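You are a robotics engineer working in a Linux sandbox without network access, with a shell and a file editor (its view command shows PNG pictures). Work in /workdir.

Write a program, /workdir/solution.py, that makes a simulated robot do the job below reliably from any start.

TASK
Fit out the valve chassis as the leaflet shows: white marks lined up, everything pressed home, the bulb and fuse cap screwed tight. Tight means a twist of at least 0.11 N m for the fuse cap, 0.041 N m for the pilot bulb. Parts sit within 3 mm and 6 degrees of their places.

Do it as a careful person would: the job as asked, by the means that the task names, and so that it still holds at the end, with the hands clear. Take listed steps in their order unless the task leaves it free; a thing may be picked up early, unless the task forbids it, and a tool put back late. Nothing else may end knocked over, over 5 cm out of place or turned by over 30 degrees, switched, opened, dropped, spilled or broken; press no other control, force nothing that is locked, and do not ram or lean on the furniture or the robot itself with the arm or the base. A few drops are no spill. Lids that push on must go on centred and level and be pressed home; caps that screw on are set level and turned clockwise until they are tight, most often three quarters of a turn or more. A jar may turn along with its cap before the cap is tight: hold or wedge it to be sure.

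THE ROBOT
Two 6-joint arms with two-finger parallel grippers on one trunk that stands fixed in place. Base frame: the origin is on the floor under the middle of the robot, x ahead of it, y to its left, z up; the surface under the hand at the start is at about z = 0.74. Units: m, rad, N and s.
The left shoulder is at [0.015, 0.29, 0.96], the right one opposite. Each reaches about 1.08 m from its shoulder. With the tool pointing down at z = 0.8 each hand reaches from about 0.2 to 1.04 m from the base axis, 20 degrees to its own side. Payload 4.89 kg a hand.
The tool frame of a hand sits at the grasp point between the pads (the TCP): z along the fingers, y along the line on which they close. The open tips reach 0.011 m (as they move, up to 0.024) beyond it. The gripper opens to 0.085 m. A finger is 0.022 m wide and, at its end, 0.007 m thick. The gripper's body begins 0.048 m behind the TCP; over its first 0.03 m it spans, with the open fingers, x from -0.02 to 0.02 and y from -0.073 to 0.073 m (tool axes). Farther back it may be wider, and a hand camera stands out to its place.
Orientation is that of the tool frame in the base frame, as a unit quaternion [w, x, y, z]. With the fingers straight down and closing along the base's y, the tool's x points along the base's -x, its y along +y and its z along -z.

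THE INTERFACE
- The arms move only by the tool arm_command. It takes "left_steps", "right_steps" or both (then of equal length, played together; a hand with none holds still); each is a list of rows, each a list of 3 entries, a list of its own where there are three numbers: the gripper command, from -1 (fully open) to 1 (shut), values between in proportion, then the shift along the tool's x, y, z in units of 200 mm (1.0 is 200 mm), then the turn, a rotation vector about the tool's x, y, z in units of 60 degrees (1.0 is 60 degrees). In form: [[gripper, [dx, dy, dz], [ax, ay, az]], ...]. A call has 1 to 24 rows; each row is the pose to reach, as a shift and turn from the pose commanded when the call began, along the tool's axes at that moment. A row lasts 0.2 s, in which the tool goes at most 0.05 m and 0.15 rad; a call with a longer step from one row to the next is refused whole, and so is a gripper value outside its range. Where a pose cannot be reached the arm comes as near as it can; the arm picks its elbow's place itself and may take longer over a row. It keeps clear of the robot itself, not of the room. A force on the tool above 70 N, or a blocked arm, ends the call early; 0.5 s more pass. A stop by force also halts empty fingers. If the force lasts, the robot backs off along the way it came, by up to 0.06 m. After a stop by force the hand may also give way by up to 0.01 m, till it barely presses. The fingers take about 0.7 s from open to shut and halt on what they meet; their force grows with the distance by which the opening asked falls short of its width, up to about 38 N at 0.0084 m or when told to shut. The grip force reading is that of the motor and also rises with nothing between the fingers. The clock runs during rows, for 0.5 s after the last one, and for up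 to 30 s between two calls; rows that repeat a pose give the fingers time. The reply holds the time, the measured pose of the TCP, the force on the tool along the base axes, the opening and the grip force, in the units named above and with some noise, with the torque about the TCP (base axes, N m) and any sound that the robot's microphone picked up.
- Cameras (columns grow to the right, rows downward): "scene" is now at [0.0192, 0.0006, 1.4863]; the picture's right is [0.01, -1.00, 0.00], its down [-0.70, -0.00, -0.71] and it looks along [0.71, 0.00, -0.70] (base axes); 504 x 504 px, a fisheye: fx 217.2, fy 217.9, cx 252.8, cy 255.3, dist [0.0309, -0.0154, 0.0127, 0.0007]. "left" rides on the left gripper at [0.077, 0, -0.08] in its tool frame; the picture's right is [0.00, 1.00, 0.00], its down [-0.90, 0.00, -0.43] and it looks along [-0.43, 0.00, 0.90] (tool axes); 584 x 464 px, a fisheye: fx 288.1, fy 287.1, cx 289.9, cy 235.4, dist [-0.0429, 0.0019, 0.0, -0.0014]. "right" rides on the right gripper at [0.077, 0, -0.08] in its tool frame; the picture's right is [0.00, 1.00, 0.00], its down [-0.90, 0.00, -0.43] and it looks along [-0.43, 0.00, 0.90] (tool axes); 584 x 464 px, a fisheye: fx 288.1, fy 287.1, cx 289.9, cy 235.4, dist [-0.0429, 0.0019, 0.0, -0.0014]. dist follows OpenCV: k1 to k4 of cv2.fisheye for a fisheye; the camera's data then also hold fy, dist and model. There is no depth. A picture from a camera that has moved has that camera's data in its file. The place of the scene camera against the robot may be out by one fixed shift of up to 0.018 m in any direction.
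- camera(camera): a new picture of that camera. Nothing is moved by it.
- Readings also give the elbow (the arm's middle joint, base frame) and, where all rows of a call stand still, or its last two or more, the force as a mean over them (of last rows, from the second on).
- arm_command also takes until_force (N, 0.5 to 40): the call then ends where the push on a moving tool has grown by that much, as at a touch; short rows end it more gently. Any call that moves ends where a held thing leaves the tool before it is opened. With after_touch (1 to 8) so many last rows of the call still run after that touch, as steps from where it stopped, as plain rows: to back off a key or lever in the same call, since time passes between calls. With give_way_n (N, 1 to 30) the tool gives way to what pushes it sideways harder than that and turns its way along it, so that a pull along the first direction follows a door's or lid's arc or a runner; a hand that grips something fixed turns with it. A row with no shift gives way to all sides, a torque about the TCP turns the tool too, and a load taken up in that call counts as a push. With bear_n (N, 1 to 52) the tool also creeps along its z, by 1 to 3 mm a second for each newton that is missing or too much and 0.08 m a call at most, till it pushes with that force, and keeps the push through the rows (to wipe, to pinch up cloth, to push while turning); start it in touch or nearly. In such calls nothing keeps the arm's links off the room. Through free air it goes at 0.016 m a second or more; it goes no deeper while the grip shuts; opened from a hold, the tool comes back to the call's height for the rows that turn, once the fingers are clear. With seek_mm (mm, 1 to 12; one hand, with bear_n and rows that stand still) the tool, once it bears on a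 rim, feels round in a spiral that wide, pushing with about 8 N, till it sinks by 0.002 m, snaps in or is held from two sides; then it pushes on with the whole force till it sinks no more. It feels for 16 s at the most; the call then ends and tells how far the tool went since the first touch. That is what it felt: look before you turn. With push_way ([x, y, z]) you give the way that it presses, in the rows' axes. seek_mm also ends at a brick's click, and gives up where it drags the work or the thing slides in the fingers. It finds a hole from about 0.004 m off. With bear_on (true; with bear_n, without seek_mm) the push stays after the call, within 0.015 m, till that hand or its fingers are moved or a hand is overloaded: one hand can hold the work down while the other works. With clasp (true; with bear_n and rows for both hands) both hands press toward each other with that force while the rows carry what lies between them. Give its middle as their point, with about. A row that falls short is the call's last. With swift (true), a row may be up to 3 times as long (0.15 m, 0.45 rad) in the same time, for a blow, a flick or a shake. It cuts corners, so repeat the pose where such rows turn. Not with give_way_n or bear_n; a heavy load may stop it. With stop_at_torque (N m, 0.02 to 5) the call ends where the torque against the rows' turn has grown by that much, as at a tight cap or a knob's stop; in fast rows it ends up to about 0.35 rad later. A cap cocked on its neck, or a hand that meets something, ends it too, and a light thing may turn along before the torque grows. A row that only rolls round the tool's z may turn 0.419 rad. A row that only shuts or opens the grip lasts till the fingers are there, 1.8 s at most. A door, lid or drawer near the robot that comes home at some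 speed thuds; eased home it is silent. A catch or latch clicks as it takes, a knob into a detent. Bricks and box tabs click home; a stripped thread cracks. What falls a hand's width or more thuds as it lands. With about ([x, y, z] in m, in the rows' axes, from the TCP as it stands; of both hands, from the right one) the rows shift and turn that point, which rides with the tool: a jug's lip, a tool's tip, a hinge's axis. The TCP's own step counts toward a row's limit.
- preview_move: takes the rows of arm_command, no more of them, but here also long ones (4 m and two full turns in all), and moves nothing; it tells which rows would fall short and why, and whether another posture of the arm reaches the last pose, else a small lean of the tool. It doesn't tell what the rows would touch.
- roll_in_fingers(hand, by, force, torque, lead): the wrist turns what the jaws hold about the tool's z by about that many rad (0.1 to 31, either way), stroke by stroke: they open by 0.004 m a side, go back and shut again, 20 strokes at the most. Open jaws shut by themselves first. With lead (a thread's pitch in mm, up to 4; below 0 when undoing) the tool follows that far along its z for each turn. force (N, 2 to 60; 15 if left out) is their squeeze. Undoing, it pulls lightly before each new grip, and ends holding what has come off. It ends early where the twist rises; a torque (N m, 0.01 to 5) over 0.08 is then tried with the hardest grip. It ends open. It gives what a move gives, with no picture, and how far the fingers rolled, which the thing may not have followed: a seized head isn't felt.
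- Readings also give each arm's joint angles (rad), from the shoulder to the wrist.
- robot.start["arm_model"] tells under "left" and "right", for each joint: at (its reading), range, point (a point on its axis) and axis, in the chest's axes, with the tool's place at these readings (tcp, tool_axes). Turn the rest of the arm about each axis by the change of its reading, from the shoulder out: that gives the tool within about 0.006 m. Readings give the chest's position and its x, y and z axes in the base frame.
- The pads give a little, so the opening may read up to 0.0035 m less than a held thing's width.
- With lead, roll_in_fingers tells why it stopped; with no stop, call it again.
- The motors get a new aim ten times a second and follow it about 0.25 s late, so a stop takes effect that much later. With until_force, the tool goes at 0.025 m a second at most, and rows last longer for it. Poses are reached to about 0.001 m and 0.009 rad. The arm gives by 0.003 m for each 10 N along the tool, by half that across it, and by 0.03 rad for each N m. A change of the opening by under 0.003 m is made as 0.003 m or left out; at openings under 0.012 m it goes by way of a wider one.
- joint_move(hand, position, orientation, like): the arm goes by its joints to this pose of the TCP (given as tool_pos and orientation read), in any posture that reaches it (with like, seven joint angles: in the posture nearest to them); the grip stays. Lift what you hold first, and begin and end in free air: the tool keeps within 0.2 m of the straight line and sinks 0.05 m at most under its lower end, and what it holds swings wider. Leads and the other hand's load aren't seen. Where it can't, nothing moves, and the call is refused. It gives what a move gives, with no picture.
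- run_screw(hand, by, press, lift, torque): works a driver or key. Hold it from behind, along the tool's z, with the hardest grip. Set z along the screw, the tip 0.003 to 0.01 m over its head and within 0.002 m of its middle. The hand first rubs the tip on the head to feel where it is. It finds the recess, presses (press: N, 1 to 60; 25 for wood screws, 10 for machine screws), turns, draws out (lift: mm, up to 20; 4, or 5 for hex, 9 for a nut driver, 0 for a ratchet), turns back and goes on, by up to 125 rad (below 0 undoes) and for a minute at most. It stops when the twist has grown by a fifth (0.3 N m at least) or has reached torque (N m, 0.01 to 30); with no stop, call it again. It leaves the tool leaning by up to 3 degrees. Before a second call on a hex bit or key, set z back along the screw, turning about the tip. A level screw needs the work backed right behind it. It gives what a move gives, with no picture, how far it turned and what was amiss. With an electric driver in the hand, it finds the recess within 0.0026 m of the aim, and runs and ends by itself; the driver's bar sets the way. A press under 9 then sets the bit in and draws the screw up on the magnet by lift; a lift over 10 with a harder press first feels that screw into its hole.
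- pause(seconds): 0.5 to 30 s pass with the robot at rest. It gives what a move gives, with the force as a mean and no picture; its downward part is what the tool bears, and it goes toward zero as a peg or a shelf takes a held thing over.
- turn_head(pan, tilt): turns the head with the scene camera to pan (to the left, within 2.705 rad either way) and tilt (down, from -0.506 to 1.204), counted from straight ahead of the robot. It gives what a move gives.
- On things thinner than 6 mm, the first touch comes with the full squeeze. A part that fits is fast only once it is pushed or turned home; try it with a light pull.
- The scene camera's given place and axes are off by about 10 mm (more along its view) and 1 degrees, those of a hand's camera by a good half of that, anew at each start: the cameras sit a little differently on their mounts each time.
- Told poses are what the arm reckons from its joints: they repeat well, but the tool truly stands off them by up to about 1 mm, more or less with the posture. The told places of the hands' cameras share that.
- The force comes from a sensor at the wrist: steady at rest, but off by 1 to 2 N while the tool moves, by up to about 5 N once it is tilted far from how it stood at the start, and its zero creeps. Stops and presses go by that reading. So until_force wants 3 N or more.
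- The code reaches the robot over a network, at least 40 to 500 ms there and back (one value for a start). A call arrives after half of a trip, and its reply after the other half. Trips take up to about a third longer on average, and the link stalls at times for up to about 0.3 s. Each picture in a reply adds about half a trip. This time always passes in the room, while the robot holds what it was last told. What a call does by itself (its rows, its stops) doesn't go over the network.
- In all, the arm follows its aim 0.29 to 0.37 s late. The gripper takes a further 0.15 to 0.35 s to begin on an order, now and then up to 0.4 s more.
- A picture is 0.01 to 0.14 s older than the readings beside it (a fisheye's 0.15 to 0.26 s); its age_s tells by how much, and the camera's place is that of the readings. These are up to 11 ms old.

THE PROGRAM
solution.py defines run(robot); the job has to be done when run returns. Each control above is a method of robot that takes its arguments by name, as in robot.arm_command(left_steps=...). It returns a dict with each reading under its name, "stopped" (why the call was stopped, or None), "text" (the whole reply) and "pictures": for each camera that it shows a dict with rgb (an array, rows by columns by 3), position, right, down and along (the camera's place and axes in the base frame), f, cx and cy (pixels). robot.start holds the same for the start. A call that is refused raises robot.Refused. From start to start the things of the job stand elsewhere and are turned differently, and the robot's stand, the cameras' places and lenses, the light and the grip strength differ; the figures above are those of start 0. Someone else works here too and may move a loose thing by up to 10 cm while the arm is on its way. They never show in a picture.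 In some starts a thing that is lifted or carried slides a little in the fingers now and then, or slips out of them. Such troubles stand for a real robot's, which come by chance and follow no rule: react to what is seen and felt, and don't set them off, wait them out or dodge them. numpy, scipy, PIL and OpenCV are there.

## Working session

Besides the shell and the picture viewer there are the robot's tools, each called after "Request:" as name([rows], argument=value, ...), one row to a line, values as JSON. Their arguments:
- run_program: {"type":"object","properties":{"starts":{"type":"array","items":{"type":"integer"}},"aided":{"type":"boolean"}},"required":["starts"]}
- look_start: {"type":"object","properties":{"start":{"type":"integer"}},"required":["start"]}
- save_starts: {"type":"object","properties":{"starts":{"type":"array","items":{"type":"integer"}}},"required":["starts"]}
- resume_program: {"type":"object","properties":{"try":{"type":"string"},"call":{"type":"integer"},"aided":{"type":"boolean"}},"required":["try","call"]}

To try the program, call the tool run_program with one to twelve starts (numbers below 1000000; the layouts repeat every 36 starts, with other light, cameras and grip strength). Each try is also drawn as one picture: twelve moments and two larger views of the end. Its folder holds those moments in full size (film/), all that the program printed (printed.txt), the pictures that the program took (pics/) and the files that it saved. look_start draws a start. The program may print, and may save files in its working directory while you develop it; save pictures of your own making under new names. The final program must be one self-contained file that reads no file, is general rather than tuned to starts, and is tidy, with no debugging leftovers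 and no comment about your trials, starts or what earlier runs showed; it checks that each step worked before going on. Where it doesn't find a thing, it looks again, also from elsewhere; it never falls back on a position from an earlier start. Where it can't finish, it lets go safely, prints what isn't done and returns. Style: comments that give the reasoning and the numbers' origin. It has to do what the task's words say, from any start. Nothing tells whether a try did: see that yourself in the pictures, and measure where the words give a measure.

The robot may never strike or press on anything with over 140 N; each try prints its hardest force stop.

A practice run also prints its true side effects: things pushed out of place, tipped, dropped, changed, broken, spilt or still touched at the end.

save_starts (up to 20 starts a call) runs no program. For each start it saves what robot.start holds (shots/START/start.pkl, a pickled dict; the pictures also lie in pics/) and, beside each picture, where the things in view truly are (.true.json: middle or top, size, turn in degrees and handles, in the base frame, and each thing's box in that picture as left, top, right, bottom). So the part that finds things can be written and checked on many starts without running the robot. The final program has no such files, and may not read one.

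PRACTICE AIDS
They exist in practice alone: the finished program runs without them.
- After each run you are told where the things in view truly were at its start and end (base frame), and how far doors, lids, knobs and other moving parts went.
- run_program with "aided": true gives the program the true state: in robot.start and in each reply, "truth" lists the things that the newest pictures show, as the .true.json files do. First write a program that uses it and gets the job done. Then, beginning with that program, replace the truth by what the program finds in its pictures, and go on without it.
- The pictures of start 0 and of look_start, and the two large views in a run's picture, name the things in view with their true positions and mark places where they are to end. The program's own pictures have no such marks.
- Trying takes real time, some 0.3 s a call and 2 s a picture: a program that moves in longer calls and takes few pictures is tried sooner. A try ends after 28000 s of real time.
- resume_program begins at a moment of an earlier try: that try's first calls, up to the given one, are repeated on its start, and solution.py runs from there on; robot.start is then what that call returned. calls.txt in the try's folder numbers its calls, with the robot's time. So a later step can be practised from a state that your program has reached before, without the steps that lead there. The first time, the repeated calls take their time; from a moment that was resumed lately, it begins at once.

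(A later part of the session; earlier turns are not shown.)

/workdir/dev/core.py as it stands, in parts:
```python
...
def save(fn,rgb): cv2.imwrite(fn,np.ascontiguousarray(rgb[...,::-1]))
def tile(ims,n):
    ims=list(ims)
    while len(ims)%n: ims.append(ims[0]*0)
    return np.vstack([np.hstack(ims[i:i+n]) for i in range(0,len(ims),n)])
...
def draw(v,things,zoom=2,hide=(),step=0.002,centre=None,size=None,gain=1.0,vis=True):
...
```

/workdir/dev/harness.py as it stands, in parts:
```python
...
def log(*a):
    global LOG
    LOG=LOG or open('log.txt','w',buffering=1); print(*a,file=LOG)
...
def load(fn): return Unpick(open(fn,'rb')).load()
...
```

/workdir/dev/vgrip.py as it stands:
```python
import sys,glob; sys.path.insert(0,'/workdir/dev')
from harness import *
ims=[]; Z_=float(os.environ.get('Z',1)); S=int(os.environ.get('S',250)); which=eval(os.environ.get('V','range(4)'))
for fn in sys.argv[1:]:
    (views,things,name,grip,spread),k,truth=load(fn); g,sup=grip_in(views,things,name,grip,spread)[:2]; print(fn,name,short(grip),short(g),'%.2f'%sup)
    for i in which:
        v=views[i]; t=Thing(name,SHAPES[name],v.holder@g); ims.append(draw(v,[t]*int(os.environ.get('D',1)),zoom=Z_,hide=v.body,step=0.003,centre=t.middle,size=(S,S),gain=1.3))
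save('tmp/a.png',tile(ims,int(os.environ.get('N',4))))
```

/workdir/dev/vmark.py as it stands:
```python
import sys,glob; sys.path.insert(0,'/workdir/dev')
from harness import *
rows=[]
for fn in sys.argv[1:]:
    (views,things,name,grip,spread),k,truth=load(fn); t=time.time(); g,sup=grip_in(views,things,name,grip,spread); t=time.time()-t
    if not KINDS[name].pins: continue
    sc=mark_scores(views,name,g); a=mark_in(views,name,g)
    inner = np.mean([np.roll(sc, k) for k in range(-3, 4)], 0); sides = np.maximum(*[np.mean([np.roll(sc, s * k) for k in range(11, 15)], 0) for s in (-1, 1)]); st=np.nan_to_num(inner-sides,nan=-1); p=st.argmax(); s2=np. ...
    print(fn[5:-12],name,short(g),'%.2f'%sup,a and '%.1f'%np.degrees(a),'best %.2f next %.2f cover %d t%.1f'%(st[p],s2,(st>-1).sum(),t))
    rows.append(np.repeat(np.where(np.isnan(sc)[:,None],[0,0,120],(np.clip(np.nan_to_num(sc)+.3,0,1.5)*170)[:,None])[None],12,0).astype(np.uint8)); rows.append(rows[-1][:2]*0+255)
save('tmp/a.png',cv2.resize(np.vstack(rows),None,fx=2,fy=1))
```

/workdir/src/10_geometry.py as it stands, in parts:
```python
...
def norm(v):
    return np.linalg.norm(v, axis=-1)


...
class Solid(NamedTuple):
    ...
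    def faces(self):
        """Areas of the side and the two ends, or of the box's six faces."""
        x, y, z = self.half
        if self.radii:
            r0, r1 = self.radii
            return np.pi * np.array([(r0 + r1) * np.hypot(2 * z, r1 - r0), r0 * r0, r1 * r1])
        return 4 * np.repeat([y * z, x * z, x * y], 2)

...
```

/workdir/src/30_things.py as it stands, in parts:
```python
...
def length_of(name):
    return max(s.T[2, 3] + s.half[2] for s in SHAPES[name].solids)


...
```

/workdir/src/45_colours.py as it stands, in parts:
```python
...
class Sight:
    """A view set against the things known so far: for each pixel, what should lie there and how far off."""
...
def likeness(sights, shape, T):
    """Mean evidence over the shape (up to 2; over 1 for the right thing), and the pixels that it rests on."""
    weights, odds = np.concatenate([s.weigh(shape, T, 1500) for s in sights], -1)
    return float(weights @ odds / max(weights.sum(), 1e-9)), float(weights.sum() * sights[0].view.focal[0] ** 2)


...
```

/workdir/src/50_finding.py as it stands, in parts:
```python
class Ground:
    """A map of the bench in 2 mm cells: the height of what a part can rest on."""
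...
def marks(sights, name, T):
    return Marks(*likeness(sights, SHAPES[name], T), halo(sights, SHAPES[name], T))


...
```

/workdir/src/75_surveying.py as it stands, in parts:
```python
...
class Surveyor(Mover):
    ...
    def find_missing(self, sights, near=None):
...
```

Request:
run_program(starts=[0,1,2,4,5], aided=true)

```text
start 0: the program ran to its end; ended at 465 s after 234 calls; force stops 0; side effects: none; picture: runs/014_start0/film.png
truly, at the start (base frame, m): valve chassis middle [0.783, -0.07, 0.787], turned -90.0 degrees; long fuse middle [0.707, -0.318, 0.76], turned -90.0 degrees; rectifier valve middle [0.944, 0.36, 0.758], turned 177.0 degrees; smoothing capacitor middle [0.656, 0.335, 0.755], turned 133.0 degrees; output valve middle [0.624, 0.24, 0.755], turned 124.0 degrees; output valve middle [0.926, -0.069, 0.755], turned 142.0 degrees; small valve middle [0.761, 0.385, 0.754], turned -72.0 degrees; small valve middle [0.623, 0.14, 0.754], turned -70.0 degrees; small valve middle [0.617, 0.042, 0.754], turned 48.0 degrees; coil module middle [0.925, 0.229, 0.756], turned 70.0 degrees; coil module middle [0.932, 0.096, 0.756], turned 123.0 degrees; screening can middle [0.644, -0.154, 0.759], turned -68.0 degrees; screening can middle [0.65, -0.355, 0.759], turned 72.0 degrees; screening can middle [0.709, -0.439, 0.775], turned -14.0 degrees; pilot bulb middle [0.756, -0.265, 0.746], turned -2.0 degrees; fuse cap middle [0.926, -0.123, 0.75], turned -156.0 degrees
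truly, at the end (base frame, m): valve chassis middle [0.783, -0.07, 0.787], turned -90.0 degrees; rectifier valve middle [0.851, -0.008, 0.833], turned -91.0 degrees; smoothing capacitor middle [0.85, -0.07, 0.823], turned -86.0 degrees; output valve middle [0.849, -0.194, 0.829], turned -87.0 degrees; output valve middle [0.926, -0.069, 0.755], turned 142.0 degrees; small valve middle [0.761, 0.385, 0.754], turned -72.0 degrees; small valve middle [0.623, 0.14, 0.754], turned -70.0 degrees; small valve middle [0.617, 0.042, 0.754], turned 48.0 degrees; coil module middle [0.783, -0.008, 0.819], turned -90.0 degrees; coil module middle [0.932, 0.096, 0.756], turned 123.0 degrees; screening can middle [0.644, -0.154, 0.759], turned -68.0 degrees; screening can middle [0.65, -0.355, 0.759], turned 72.0 degrees; screening can middle [0.709, -0.439, 0.775], turned -14.0 degrees; pilot bulb middle [0.756, -0.265, 0.746], turned -2.0 degrees; fuse cap middle [0.926, -0.123, 0.75], turned -156.0 degrees; bulb hood middle [0.896, -0.35, 0.75], turned 179.0 degrees
survey 71.2 18 <[783.2, -70.1, 740.0] z[0.0, 0.0, 1.0]> -90.03
rectifier right lean 1 ([-0.1, 0.32, -0.11] 0.0186 0.804) F [-0.3 -0.7  0. ]
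touch h12.1 F [-0.3 -0.7  0.6] Mz 0.020 w37.2  the force on the tool changed by as muc []
seek h3.4 F [0.3 0.  1.7] Mz 0.030 w37.2  it sank and bears again, or is held fro ['the right tool went since the first touch: [0.0025, -0.0018, -0.0086]']
bear10 h3.4 F [-0.7 -0.7  9.5] Mz 0.030 w37.2  []
bear20 h2.1 F [-2.1 -1.7 19.8] Mz 0.030 w37.2  []
bear30 h-1.2 F [-8.9 -1.3 29.5] Mz 0.020 w37.2  ['heard: snap']
bear45 h-5.8 F [-9.8 -0.7 40.1] Mz 0.020 w37.2  []
[([0.851, -0.008, 0.833], -91.0, 3, [0.781, 0.886])] [ 0.849 -0.008] 189.3
capacitor right lean 0 ([0.51, -0.07, -0.2] 0.0473 0.862) F [ 0.  -1.2  0.1]
touch h10.2 F [-0.2 -1.4 -0.3] Mz 0.040 w30.8  the force on the tool changed by as muc []
bear10 h6.5 F [-1.2 -1.4  8. ] Mz 0.050 w30.8  []
bear20 h4.8 F [-0.8 -1.5 18.4] Mz 0.070 w30.8  []
bear30 h0.1 F [-3.2 -1.  29. ] Mz 0.040 w30.8  ['heard: snap']
bear45 h-12.4 F [-6.3 -3.6 36.3] Mz 0.040 w30.8  []
[([0.85, -0.07, 0.823], -86.0, 1, [0.781, 0.865])] [ 0.849 -0.07 ] 284.9
output valve right lean 0 ([0.19, -0.34, -0.21] 0.0882 0.836) F [-0.2  0.   0.4]
touch h11.6 F [-1.2 -0.3  0. ] Mz 0.030 w28.8  the force on the tool changed by as muc []
bear10 h5.7 F [-1.2 -1.   7.1] Mz 0.040 w28.8  []
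bear20 h3.6 F [-2.7 -0.7 19.9] Mz 0.040 w28.8  []
bear30 h-0.5 F [-6.9 -2.2 30.3] Mz 0.030 w28.8  ['heard: snap']
bear45 h-2.9 F [-9.1 -2.6 42.8] Mz -0.070 w28.8  []
[([0.849, -0.194, 0.829], -87.0, 0, [0.781, 0.876])] [ 0.849 -0.194] 373.4
coil right lean 0 ([0.32, 0.25, -0.2] 0.0513 0.872) F [-0.2 -0.4  0.5]
touch h16.2 F [-0.3 -0.2  0.9] Mz 0.040 w32.1  the force on the tool changed by as muc []
seek h8.7 F [-0.2  0.   0.4] Mz 0.030 w32.1  it sank and bears again, or is held fro ['the right tool went since the first touch: [-0.0019, -0.0001, -0.0075]']
bear10 h8.2 F [-1.9 -0.9  9.3] Mz 0.040 w32.1  []
bear20 h7.4 F [-3.9 -1.7 19.2] Mz 0.030 w32.1  []
bear30 h2.1 F [-1.8 -2.6 28.5] Mz 0.030 w32.1  ['heard: snap']
bear45 h-8.5 F [-2.3 -3.5 36.2] Mz 0.060 w32.1  []
[([0.783, -0.008, 0.819], -90.0, 0, [0.781, 0.857])] [ 0.783 -0.008] 464.4

start 1: the program ran to its end; ended at 470 s after 239 calls; force stops 0; side effects: none; picture: runs/014_start1/film.png
truly, at the start (base frame, m): valve chassis middle [0.831, -0.121, 0.787], turned -90.0 degrees; long fuse middle [0.757, -0.368, 0.76], turned -90.0 degrees; rectifier valve middle [0.916, 0.363, 0.758], turned 86.0 degrees; smoothing capacitor middle [0.779, 0.342, 0.756], turned 142.0 degrees; output valve middle [0.65, 0.199, 0.755], turned -85.0 degrees; output valve middle [0.982, -0.117, 0.755], turned 122.0 degrees; small valve middle [0.658, 0.275, 0.754], turned 2.0 degrees; small valve middle [0.656, -0.1, 0.754], turned -73.0 degrees; small valve middle [0.948, 0.144, 0.754], turned -96.0 degrees; coil module middle [0.969, 0.25, 0.756], turned -109.0 degrees; coil module middle [0.988, 0.067, 0.756], turned -112.0 degrees; screening can middle [0.863, -0.514, 0.775], turned -125.0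 degrees; screening can middle [0.771, -0.551, 0.759], turned -177.0 degrees; screening can middle [0.988, -0.477, 0.759], turned 33.0 degrees; pilot bulb middle [0.787, -0.321, 0.746], turned 169.0 degrees; fuse cap middle [0.917, -0.578, 0.75], turned -117.0 degrees
truly, at the end (base frame, m): valve chassis middle [0.831, -0.121, 0.787], turned -90.0 degrees; rectifier valve middle [0.916, 0.363, 0.758], turned 86.0 degrees; smoothing capacitor middle [0.779, 0.342, 0.756], turned 142.0 degrees; output valve middle [0.65, 0.199, 0.755], turned -85.0 degrees; output valve middle [0.982, -0.117, 0.755], turned 122.0 degrees; small valve middle [0.948, 0.144, 0.754], turned -96.0 degrees; coil module middle [0.969, 0.25, 0.756], turned -109.0 degrees; coil module middle [0.988, 0.067, 0.756], turned -112.0 degrees; screening can middle [0.831, -0.121, 0.821], turned 59.0 degrees; screening can middle [0.771, -0.551, 0.759], turned -177.0 degrees; screening can middle [0.832, -0.245, 0.821], turned 120.0 degrees; pilot bulb middle [0.787, -0.321, 0.746], turned 169.0 degrees; fuse cap middle [0.917, -0.578, 0.75], turned -117.0 degrees; bulb hood middle [0.779, -0.413, 0.766], turned 71.0 degrees; small knob middle [0.659, -0.239, 0.749], turned -146.0 degrees; small knob middle [0.714, -0.465, 0.749], turned 7.0 degrees
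survey 65.7 19 <[831.1, -120.8, 740.0] z[0.0, 0.0, 1.0]> -89.56
small valve right lean 1 ([-0.26, 0.13, -0.01] 0.0772 0.855) F [ 0.1 -0.2  0.1]
touch h9.8 F [ 0.  -0.4 -0.1] Mz 0.010 w25.5  the force on the tool changed by as muc []
bear10 h5.8 F [-1.7 -0.2  9.3] Mz 0.010 w25.5  []
bear20 h4.3 F [-4.  -1.5 19.6] Mz 0.010 w25.5  []
bear30 h-0.2 F [-7.7 -2.6 30.5] Mz 0.000 w25.5  ['heard: snap']
bear45 h-3.5 F [-7.1 -4.  42.9] Mz 0.000 w25.5  []
[([0.832, -0.121, 0.819], -91.0, 0, [0.781, 0.857])] [ 0.831 -0.121] 160.2
can left lean 20 ([-0.12, -0.58, 0.09] -0.0637 0.847) F [ 0.7 -1.  -0.7]
touch h1.5 F [ 0.2 -0.3  0.7] Mz -0.010 w37.6  the force on the tool changed by as muc []
bear10 h1.4 F [-0.7  0.3  9.8] Mz -0.020 w37.6  []
bear20 h1.2 F [-0.5  0.8 18.4] Mz -0.040 w37.6  []
bear30 h-1.0 F [-2.7  3.3 29.8] Mz -0.090 w37.2  ['heard: snap']
bear45 h-27.6 F [-2.7 -0.1 29. ] Mz -0.070 w36.3  []
[([0.832, -0.121, 0.819], -91.0, 0, [0.781, 0.857]), ([0.831, -0.121, 0.927], 52.0, 0, [0.887, 0.968])] [ 0.831 -0.121] 254.4
small valve right lean 1 ([0.08, -0.32, 0.03] -0.0325 0.799) F [ 0.  -0.5 -0.3]
touch h11.2 F [0.  0.  0.1] Mz -0.010 w25.5  the force on the tool changed by as muc []
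bear10 h6.4 F [-1.8  0.5  9. ] Mz 0.010 w25.5  []
bear20 h4.8 F [-4.3 -0.6 18.5] Mz 0.000 w25.5  []
bear30 h0.3 F [-8.1 -1.8 29.9] Mz 0.000 w25.5  ['heard: snap']
bear45 h-3.5 F [-10.4  -2.4  42.6] Mz -0.010 w25.5  []
[([0.832, -0.245, 0.819], -88.0, 0, [0.781, 0.857])] [ 0.832 -0.245] 349.2
can right lean 8 ([-0.01, 0.07, 0.43] -0.0412 0.926) F [ 0.   0.1 -0.3]
touch h1.4 F [ 0.1 -0.6  0.5] Mz 0.000 w37.6 : the force on the tool changed by as mu []
bear10 h1.1 F [-2.7 -1.1 10.7] Mz -0.030 w37.6  []
bear20 h0.7 F [-4.2 -0.9 19.5] Mz -0.050 w37.6  []
bear30 h-11.1 F [-5.2 -1.3 21.9] Mz -0.070 w37.6  ['heard: snap']
bear45 h-37.8 F [-11.5  -2.1  31.9] Mz -0.090 w37.6  []
[([0.832, -0.245, 0.819], -88.0, 0, [0.781, 0.857]), ([0.831, -0.246, 0.924], 120.0, 1, [0.883, 0.965])] [ 0.832 -0.245] 469.6

start 2: the program crashed; ended at 101 s after 67 calls; force stops 0; side effects: wj lamp is still touched; picture: runs/014_start2/film.png
truly, at the start (base frame, m): valve chassis middle [0.783, -0.02, 0.787], turned -90.0 degrees; long fuse middle [0.707, -0.268, 0.76], turned -90.0 degrees; rectifier valve middle [0.958, 0.03, 0.758], turned -68.0 degrees; smoothing capacitor middle [0.627, 0.135, 0.756], turned -163.0 degrees; output valve middle [0.649, 0.426, 0.755], turned 112.0 degrees; output valve middle [0.819, 0.464, 0.755], turned 14.0 degrees; small valve middle [0.949, 0.141, 0.754], turned 31.0 degrees; small valve middle [0.61, -0.046, 0.754], turned -150.0 degrees; small valve middle [0.625, 0.047, 0.754], turned 63.0 degrees; coil module middle [0.976, 0.37, 0.756], turned 46.0 degrees; coil module middle [0.612, 0.271, 0.756], turned -83.0 degrees; screening can middle [0.641, -0.331, 0.766], turned 129.0 degrees; screening can middle [0.678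, -0.478, 0.759], turned -57.0 degrees; screening can middle [0.782, -0.232, 0.774], turned 82.0 degrees; pilot bulb middle [0.655, -0.195, 0.746], turned 170.0 degrees; fuse cap middle [0.693, -0.398, 0.766], turned 143.0 degrees
truly, at the end (base frame, m): valve chassis middle [0.783, -0.02, 0.787], turned -90.0 degrees; long fuse middle [0.707, -0.268, 0.76], turned -90.0 degrees; rectifier valve middle [0.958, 0.03, 0.758], turned -68.0 degrees; smoothing capacitor middle [0.627, 0.135, 0.756], turned -163.0 degrees; output valve middle [0.819, 0.464, 0.755], turned 14.0 degrees; small valve middle [0.949, 0.141, 0.754], turned 31.0 degrees; small valve middle [0.61, -0.046, 0.754], turned -150.0 degrees; small valve middle [0.625, 0.047, 0.754], turned 63.0 degrees; coil module middle [0.976, 0.37, 0.756], turned 46.0 degrees; screening can middle [0.641, -0.331, 0.766], turned 129.0 degrees; screening can middle [0.678, -0.478, 0.759], turned -57.0 degrees; screening can middle [0.782, -0.232, 0.774], turned 82.0 degrees; pilot bulb middle [0.726, -0.197, 0.847], turned 97.0 degrees; fuse cap middle [0.693, -0.398, 0.766], turned 143.0 degrees; bulb hood middle [0.883, -0.231, 0.75], turned -145.0 degrees; small knob middle [0.919, -0.305, 0.749], turned 24.0 degrees
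survey 63.1 18 <[783.4, -20.1, 740.0] z[0.0, 0.0, 1.0]> -89.95
Traceback (most recent call last):
  File "solution.py", line 9, in run
    h=c.pick_up(name,finals); h,roll=c.make_ready(h,seat,finals); tool=c.bring_over(h,at,roll); say(name,h.name,'lean %.0f'%np.degrees(lean_of(inv(h.grip))),short(c.note),'F',h.force)
                                     ~~~~~~~~~~~~^^^^^^^^^^^^^^^
  File "/workdir/dev/harness.py", line 59, in g
    try: r=f(*a,**k)
           ~^^^^^^^^
  File "/workdir/src/80_handling.py", line 311, in make_ready
    raise Trouble(f"no grasp of the {name} will do to put it in")
core.Trouble: no grasp of the bulb will do to put it in

start 4: the program crashed; ended at 110 s after 57 calls; force stops 0; side effects: wj knob is still touched; picture: runs/014_start4/film.png
truly, at the start (base frame, m): valve chassis middle [0.683, -0.07, 0.787], turned -90.0 degrees; long fuse middle [0.59, -0.307, 0.76], turned -88.0 degrees; rectifier valve middle [0.835, 0.097, 0.758], turned 56.0 degrees; smoothing capacitor middle [0.56, 0.304, 0.756], turned 11.0 degrees; output valve middle [0.852, 0.287, 0.755], turned -128.0 degrees; output valve middle [0.525, 0.232, 0.755], turned 52.0 degrees; small valve middle [0.644, 0.407, 0.754], turned 48.0 degrees; small valve middle [0.841, -0.069, 0.754], turned 122.0 degrees; small valve middle [0.535, 0.054, 0.754], turned 11.0 degrees; coil module middle [0.74, 0.37, 0.76], turned 82.0 degrees; coil module middle [0.552, 0.41, 0.756], turned 95.0 degrees; screening can middle [0.604, -0.365, 0.775], turned 166.0 degrees; screening can middle [0.824, -0.281, 0.759], turned 135.0 degrees; screening can middle [0.802, -0.417, 0.759], turned 103.0 degrees; pilot bulb middle [0.721, -0.57, 0.746], turned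 100.0 degrees; fuse cap middle [0.536, -0.082, 0.75], turned 161.0 degrees
truly, at the end (base frame, m): valve chassis middle [0.683, -0.07, 0.787], turned -90.0 degrees; long fuse middle [0.59, -0.307, 0.76], turned -88.0 degrees; rectifier valve middle [0.835, 0.097, 0.758], turned 56.0 degrees; smoothing capacitor middle [0.56, 0.304, 0.756], turned 11.0 degrees; output valve middle [0.852, 0.287, 0.755], turned -128.0 degrees; output valve middle [0.525, 0.232, 0.755], turned 52.0 degrees; small valve middle [0.644, 0.407, 0.754], turned 48.0 degrees; small valve middle [0.841, -0.069, 0.754], turned 122.0 degrees; small valve middle [0.535, 0.054, 0.754], turned 11.0 degrees; coil module middle [0.74, 0.37, 0.76], turned 82.0 degrees; coil module middle [0.552, 0.41, 0.756], turned 95.0 degrees; screening can middle [0.604, -0.365, 0.775], turned 166.0 degrees; screening can middle [0.824, -0.281, 0.759], turned 135.0 degrees; screening can middle [0.802, -0.417, 0.759], turned 103.0 degrees; fuse cap middle [0.536, -0.082, 0.75], turned 161.0 degrees; bulb hood middle [0.527, -0.449, 0.75], turned -132.0 degrees
survey 80.9 18 <[683.4, -69.4, 740.0] z[0.0, 0.0, 1.0]> -89.97
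Traceback (most recent call last):
  File "solution.py", line 9, in run
    h=c.pick_up(name,finals); h,roll=c.make_ready(h,seat,finals); tool=c.bring_over(h,at,roll); say(name,h.name,'lean %.0f'%np.degrees(lean_of(inv(h.grip))),short(c.note),'F',h.force)
  File "/workdir/dev/harness.py", line 59, in g
    try: r=f(*a,**k)
           ~^^^^^^^^
  File "/workdir/src/80_handling.py", line 133, in pick_up
    raise Trouble(f"the fingers met something {short / MM:.0f} mm short of the {name}")
core.Trouble: the fingers met something 16 mm short of the fuse

start 5: the program crashed; ended at 171 s after 94 calls; force stops 0; side effects: none; picture: runs/014_start5/film.png
truly, at the start (base frame, m): valve chassis middle [0.733, 0.03, 0.787], turned -90.0 degrees; long fuse middle [0.649, -0.226, 0.76], turned -87.0 degrees; rectifier valve middle [0.889, 0.461, 0.758], turned 53.0 degrees; smoothing capacitor middle [0.884, 0.061, 0.756], turned 99.0 degrees; output valve middle [0.569, 0.296, 0.755], turned 15.0 degrees; output valve middle [0.896, 0.238, 0.755], turned 11.0 degrees; small valve middle [0.719, 0.222, 0.754], turned -93.0 degrees; small valve middle [0.77, 0.495, 0.754], turned 68.0 degrees; small valve middle [0.667, 0.222, 0.771], turned -84.0 degrees; coil module middle [0.562, 0.108, 0.756], turned -59.0 degrees; coil module middle [0.859, 0.365, 0.756], turned 52.0 degrees; screening can middle [0.599, -0.099, 0.759], turned 113.0 degrees; screening can middle [0.568, -0.22, 0.759], turned 81.0 degrees; screening can middle [0.575, -0.288, 0.758], turned 136.0 degrees; pilot bulb middle [0.584, -0.435, 0.746], turned -147.0 degrees; fuse cap middle [0.854, -0.369, 0.75], turned 61.0 degrees
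truly, at the end (base frame, m): valve chassis middle [0.733, 0.03, 0.787], turned -90.0 degrees; long fuse middle [0.649, -0.226, 0.76], turned -87.0 degrees; rectifier valve middle [0.889, 0.461, 0.758], turned 53.0 degrees; smoothing capacitor middle [0.884, 0.061, 0.756], turned 99.0 degrees; output valve middle [0.569, 0.296, 0.755], turned 15.0 degrees; output valve middle [0.896, 0.238, 0.755], turned 11.0 degrees; small valve middle [0.719, 0.222, 0.754], turned -93.0 degrees; small valve middle [0.77, 0.495, 0.754], turned 68.0 degrees; small valve middle [0.667, 0.222, 0.771], turned -84.0 degrees; coil module middle [0.562, 0.108, 0.756], turned -59.0 degrees; coil module middle [0.859, 0.365, 0.756], turned 52.0 degrees; screening can middle [0.599, -0.099, 0.759], turned 113.0 degrees; screening can middle [0.568, -0.22, 0.759], turned 81.0 degrees; screening can middle [0.575, -0.288, 0.758], turned 136.0 degrees; pilot bulb middle [0.584, -0.435, 0.746], turned -147.0 degrees; fuse cap middle [0.854, -0.369, 0.75], turned 61.0 degrees
survey 62.9 17 <[733.2, 30.0, 740.0] z[0.0, 0.0, 1.0]> -90.04
small knob left lean 2 ([-0.22, 0.06, -0.1] 0.14 0.877) F [ 0.3 -0.1  0.4]
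touch h13.4 F [ 0.  -0.6  0.7] Mz 0.020 w24.8 the force on the tool changed by as much []
seek h12.9 F [0.4 2.4 6.8] Mz 0.020 w24.8  ['the left tool went since the first touch: [0.0003, -0.0003, -0.0005]']
bear10 h12.9 F [-0.1  2.  10.3] Mz 0.010 w24.8  []
bear20 h12.8 F [-2.8  3.  20.4] Mz 0.030 w24.8  []
bear30 h11.8 F [-5.1  4.5 29.4] Mz 0.000 w24.8  []
bear45 h6.0 F [-8.1  6.2 44.2] Mz -0.030 w24.8  []
[] [0.667 0.03 ] 171.1
Traceback (most recent call last):
  File "solution.py", line 9, in run
    h=c.pick_up(name,finals); h,roll=c.make_ready(h,seat,finals); tool=c.bring_over(h,at,roll); say(name,h.name,'lean %.0f'%np.degrees(lean_of(inv(h.grip))),short(c.note),'F',h.force)
  File "/workdir/dev/harness.py", line 59, in g
    try: r=f(*a,**k)
           ~^^^^^^^^
  File "/workdir/src/80_handling.py", line 112, in pick_up
    (_, hand, grasp, _), part = self.choose(name, finals)
                                ~~~~~~~~~~~^^^^^^^^^^^^^^
  File "/workdir/src/80_handling.py", line 108, in choose
    raise Trouble(f"no {name} lies where a hand can take it")
core.Trouble: no small knob lies where a hand can take it
```

```bash
cd /workdir
cat > dev/vsurvey.py <<'E'
import sys,glob; sys.path.insert(0,'/workdir/dev')
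from harness import *
TN={"capacitor":"smoothing capacitor","coil":"coil module","rectifier":"rectifier valve","can":"screening can","hood":"bulb hood","bulb":"pilot bulb","fuse":"long fuse"}
def truth_of(run):
    out={}
    for f in glob.glob(f'shots/{int(run.split("start")[-1])%36}/pics/*.true.json'):
        t=json.load(open(f))
        for x in (t if isinstance(t,list) else t['things']): out[x['name'],tuple(x['centre'])]=x
    return list(out.values())
def redo(run):
    c,views=load(sorted(glob.glob(run+'/rec/*find_missing*'))[0]); c.ground=Ground(c.things); S=[Sight(v,c.things) for v in views]; log=[]
    f0=core.find_parts
    def fp(sights,ground,name,count,near=None):
        before=[(s.depth.copy(),s.material.copy(),list(s.things)) for s in sights]; r=f0(sights,ground,name,count,near); after=[(s.depth,s.material,s.things) for s in sights]
        for s,b in zip(sights,before): s.depth,s.material,s.things=b
        for p in r: p.marks=marks(sorted((s for s in sights if s.faces(p.middle)),key=lambda s:norm(s.eye-p.middle))[:4],name,p.T)
        for s,b in zip(sights,after): s.depth,s.material,s.things=b
        return r
    core.find_parts=fp; t=time.time(); c.find_missing(S); core.find_parts=f0; return c,S,time.time()-t
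if __name__=='__main__':
    ims=[]; only=os.environ.get('K')
    for run in sys.argv[1:]:
        c,S,t=redo(run); truth=truth_of(run); o=[]; row=[]
        for p in c.loose:
            tt=[x for x in truth if x['name']==TN.get(p.name,p.name)]; e=''
            if tt: x=min(tt,key=lambda x:norm(x['centre']-p.middle)); e=' e%.0f p%.0f'%(norm(x['centre']-p.middle)*1000,np.degrees(np.arccos(p.T[2,2]))-x['tilt'])
            o.append('%s%s %.1f/%.1f%s'%(p.name[0],p.name.split()[-1][:2],p.marks.like,p.marks.around,e))
            if length_of(p.name)<0.04 or not only:
                s=min((s for s in S if s.faces(p.middle) and likeness([s],p.shape,p.T)[1]>10),key=lambda s:norm(s.eye-p.middle)); z=2 if only else 1
                row.append(draw(s.view,[p],zoom=z,step=0.003,centre=p.middle,size=(100,100),gain=1.3))
        print(run[5:],'%.0fs'%t,len(c.loose),list((c.wanted-Counter(p.name for p in c.loose)).elements()),'|'.join(o[12 if only else 0:])); n=7 if only else 19; ims+=(row+[row[0]*0]*n)[:n]
    save('tmp/a.png',tile(ims,14 if only else 19))
E
python dev/vsurvey.py runs/014_start*; cp tmp/a.png tmp/b.png; cat > tmp/k.py <<'E'
import sys,glob; sys.path.insert(0,'/workdir/dev')
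from harness import *
v,things,tr=load(sorted(glob.glob('runs/014_start5/rec/*fitted*'))[0]); print([(t['name'],t['centre'],t['foot_top_z']) for t in tr if 'knob' in t['name']])
im=draw(v[0],[],zoom=2,centre=things[-1].middle,size=(400,200)); b=cv2.imread('tmp/b.png')[...,::-1]; 
save('tmp/a.png',np.vstack([b,np.pad(im,((0,0),(0,1500),(0,0)))]))
E
python tmp/k.py
```

```text
014_start0 6s 19 [] cca 1.3/-1.6 e1 p-1|cco 1.4/-1.9 e2 p-1|cco 1.3/-1.8 e2 p-1|rre 1.3/-1.9 e1 p0|sva 1.2/-1.7 e1 p-1|sva 1.1/-1.5 e3 p-0|sva 1.1/-1.9 e1 p0|cca 1.6/-1.3 e1 p-0|cca 1.3/-1.1 e0 p-0|cca 1.3/-1.5 e2 p-0|ova 1.6/-0.2 e2 p0|ova 1.4/-1.1 e5 p1|tkn 0.6/-1.4|hho 1.9/-2.2|skn 1.6/-1.8|skn 1.3/-2.5|bbu 1.5/-2.5 e1 p0|fca 1.9/-1.3 e1 p0|ffu 1.8/-2.3 e2 p0
014_start1 5s 18 ['tuning knob'] cca 1.4/-1.5 e0 p-1|cco 1.4/-2.0 e1 p-2|cco 1.4/-1.9 e1 p-2|rre 1.2/-1.7 e0 p0|sva 1.2/-1.8 e1 p-0|sva 1.2/-1.2 e1 p-0|sva 1.2/-1.3 e3 p-0|cca 1.4/-1.5 e1 p-0|cca 1.2/-1.3 e1 p-0|cca 1.1/-1.6 e1 p0|ova 1.6/-0.5 e2 p0|ova 1.4/-0.5 e2 p0|hho 2.0/-2.3|skn 1.1/-1.8|skn 0.8/-2.1|bbu 1.6/-2.5 e0 p1|fca 1.6/-2.1 e1 p0|ffu 1.8/-2.4 e1 p0
014_start2 5s 18 ['tuning knob'] cca 1.3/-2.0 e1 p-1|cco 1.4/-1.9 e3 p-0|cco 1.2/-2.0 e2 p-1|rre 1.1/-1.5 e0 p1|sva 1.3/-1.1 e3 p-0|sva 1.2/-1.8 e1 p0|sva 1.2/-1.8 e2 p-0|cca 1.6/-1.5 e1 p0|cca 1.1/-1.4 e4 p-23|cca 1.1/-1.9 e5 p7|ova 1.4/-1.4 e3 p0|ova 1.3/-1.5 e1 p0|hho 1.9/-2.4|skn 1.2/-2.5|skn 1.1/-2.5|bbu 1.6/-2.4 e1 p-0|fca 1.0/-2.1 e1 p0|ffu 1.8/-2.3 e1 p0
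014_start4 6s 18 ['tuning knob'] cca 1.5/-1.6 e1 p-2|cco 1.3/-1.8 e2 p-14|cco 1.5/-2.2 e4 p-2|rre 1.2/-2.0 e1 p0|sva 1.4/-1.7 e1 p-1|sva 1.2/-1.7 e2 p0|sva 1.2/-1.2 e5 p0|cca 1.8/-1.5 e1 p0|cca 1.4/-1.5 e2 p0|cca 1.1/-2.1 e1 p-0|ova 1.4/-0.9 e5 p0|ova 1.2/-1.7 e1 p0|hho 1.8/-2.4|skn 1.4/-1.9|skn 0.9/-2.5|bbu 1.6/-2.4 e1 p1|fca 1.5/-1.9 e1 p0|ffu 1.2/-1.6 e197 p66
014_start5 6s 17 ['small valve', 'tuning knob'] cca 1.6/-1.2 e1 p-1|cco 1.4/-2.0 e2 p-4|cco 1.3/-1.8 e3 p-1|rre 1.2/-1.7 e1 p1|sva 1.3/-1.6 e0 p0|sva 1.3/-0.3 e2 p-2|cca 1.7/-1.2 e2 p-0|cca 1.6/-1.1 e0 p-0|cca 1.5/-0.9 e2 p-0|ova 1.4/-1.5 e4 p0|ova 1.3/-1.7 e2 p0|hho 1.9/-2.3|skn 1.5/-1.6|skn 1.1/-2.5|bbu 1.5/-2.5 e1 p-5|fca 1.7/-2.4 e1 p0|ffu 1.8/-2.5 e1 p0
[('small knob', [0.674, 0.053, 0.792], [0.775, 0.809])]
```

View /workdir/tmp/a.png

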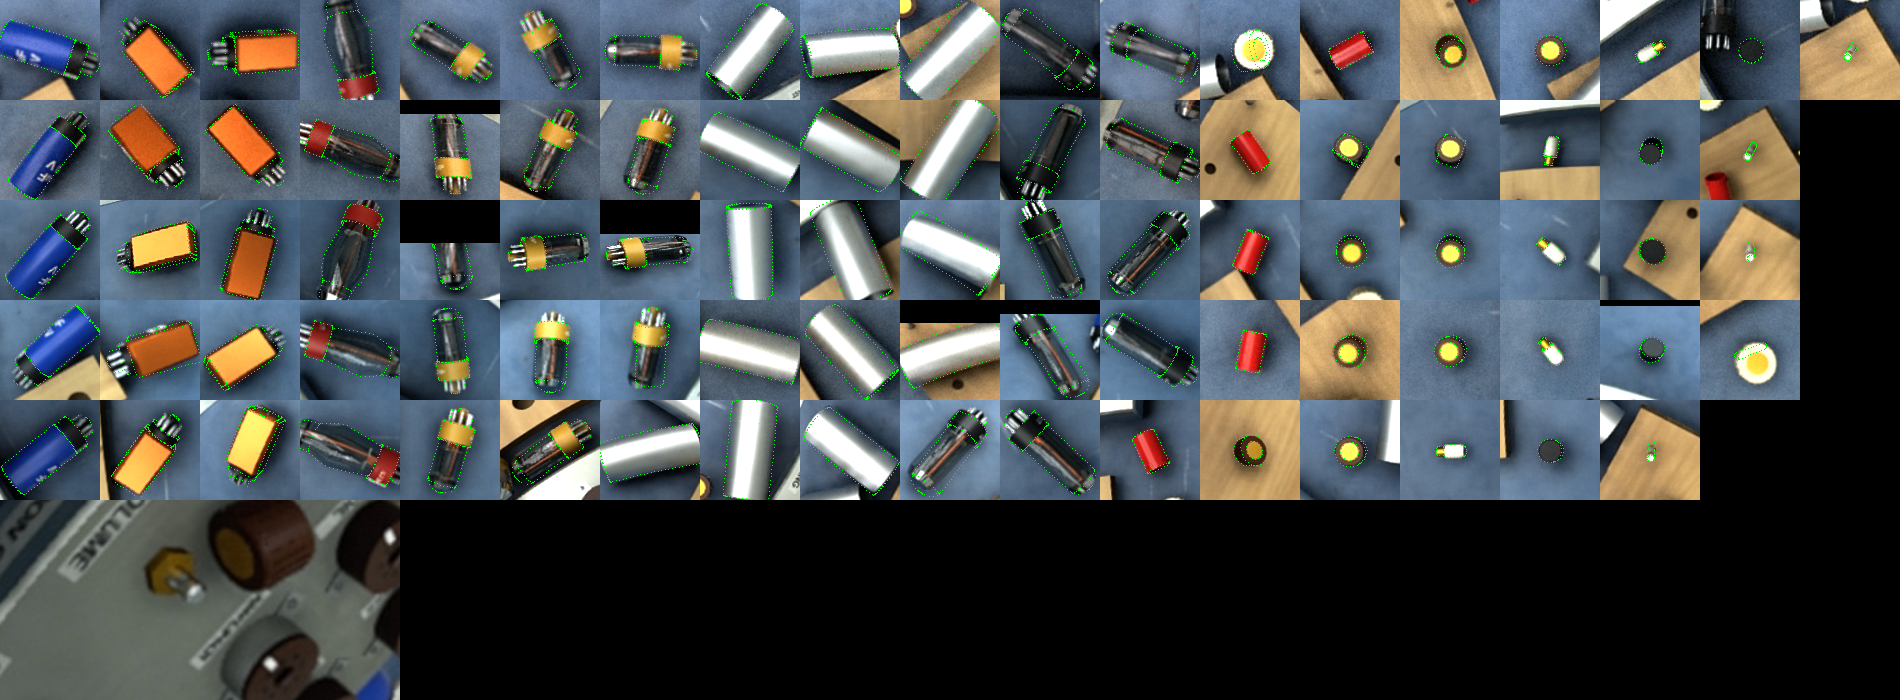

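```bash
cd /workdir; ls; wc -l src/*.py dev/*.py
```

```text
__pycache__
dev
lib.py
pics
runs
shots
solution.py
src
start0
tmp
   286 src/10_geometry.py
    88 src/20_robot_model.py
   112 src/30_things.py
   124 src/40_views.py
   160 src/45_colours.py
   218 src/50_finding.py
    76 src/55_in_hand.py
   255 src/60_moving.py
    83 src/70_grasps.py
   158 src/75_surveying.py
   311 src/80_handling.py
    27 src/90_fitting.py
     5 dev/allpics.py
    56 dev/ba0.py
    18 dev/cal.py
    32 dev/colfit.py
    36 dev/core.py
    35 dev/exp.py
    78 dev/harness.py
    89 dev/kin0.py
    27 dev/old1.py
    36 dev/old2.py
     3 dev/setcol.py
     8 dev/vgrip.py
    11 dev/vmark.py
    32 dev/vsurvey.py
  2364 total
```

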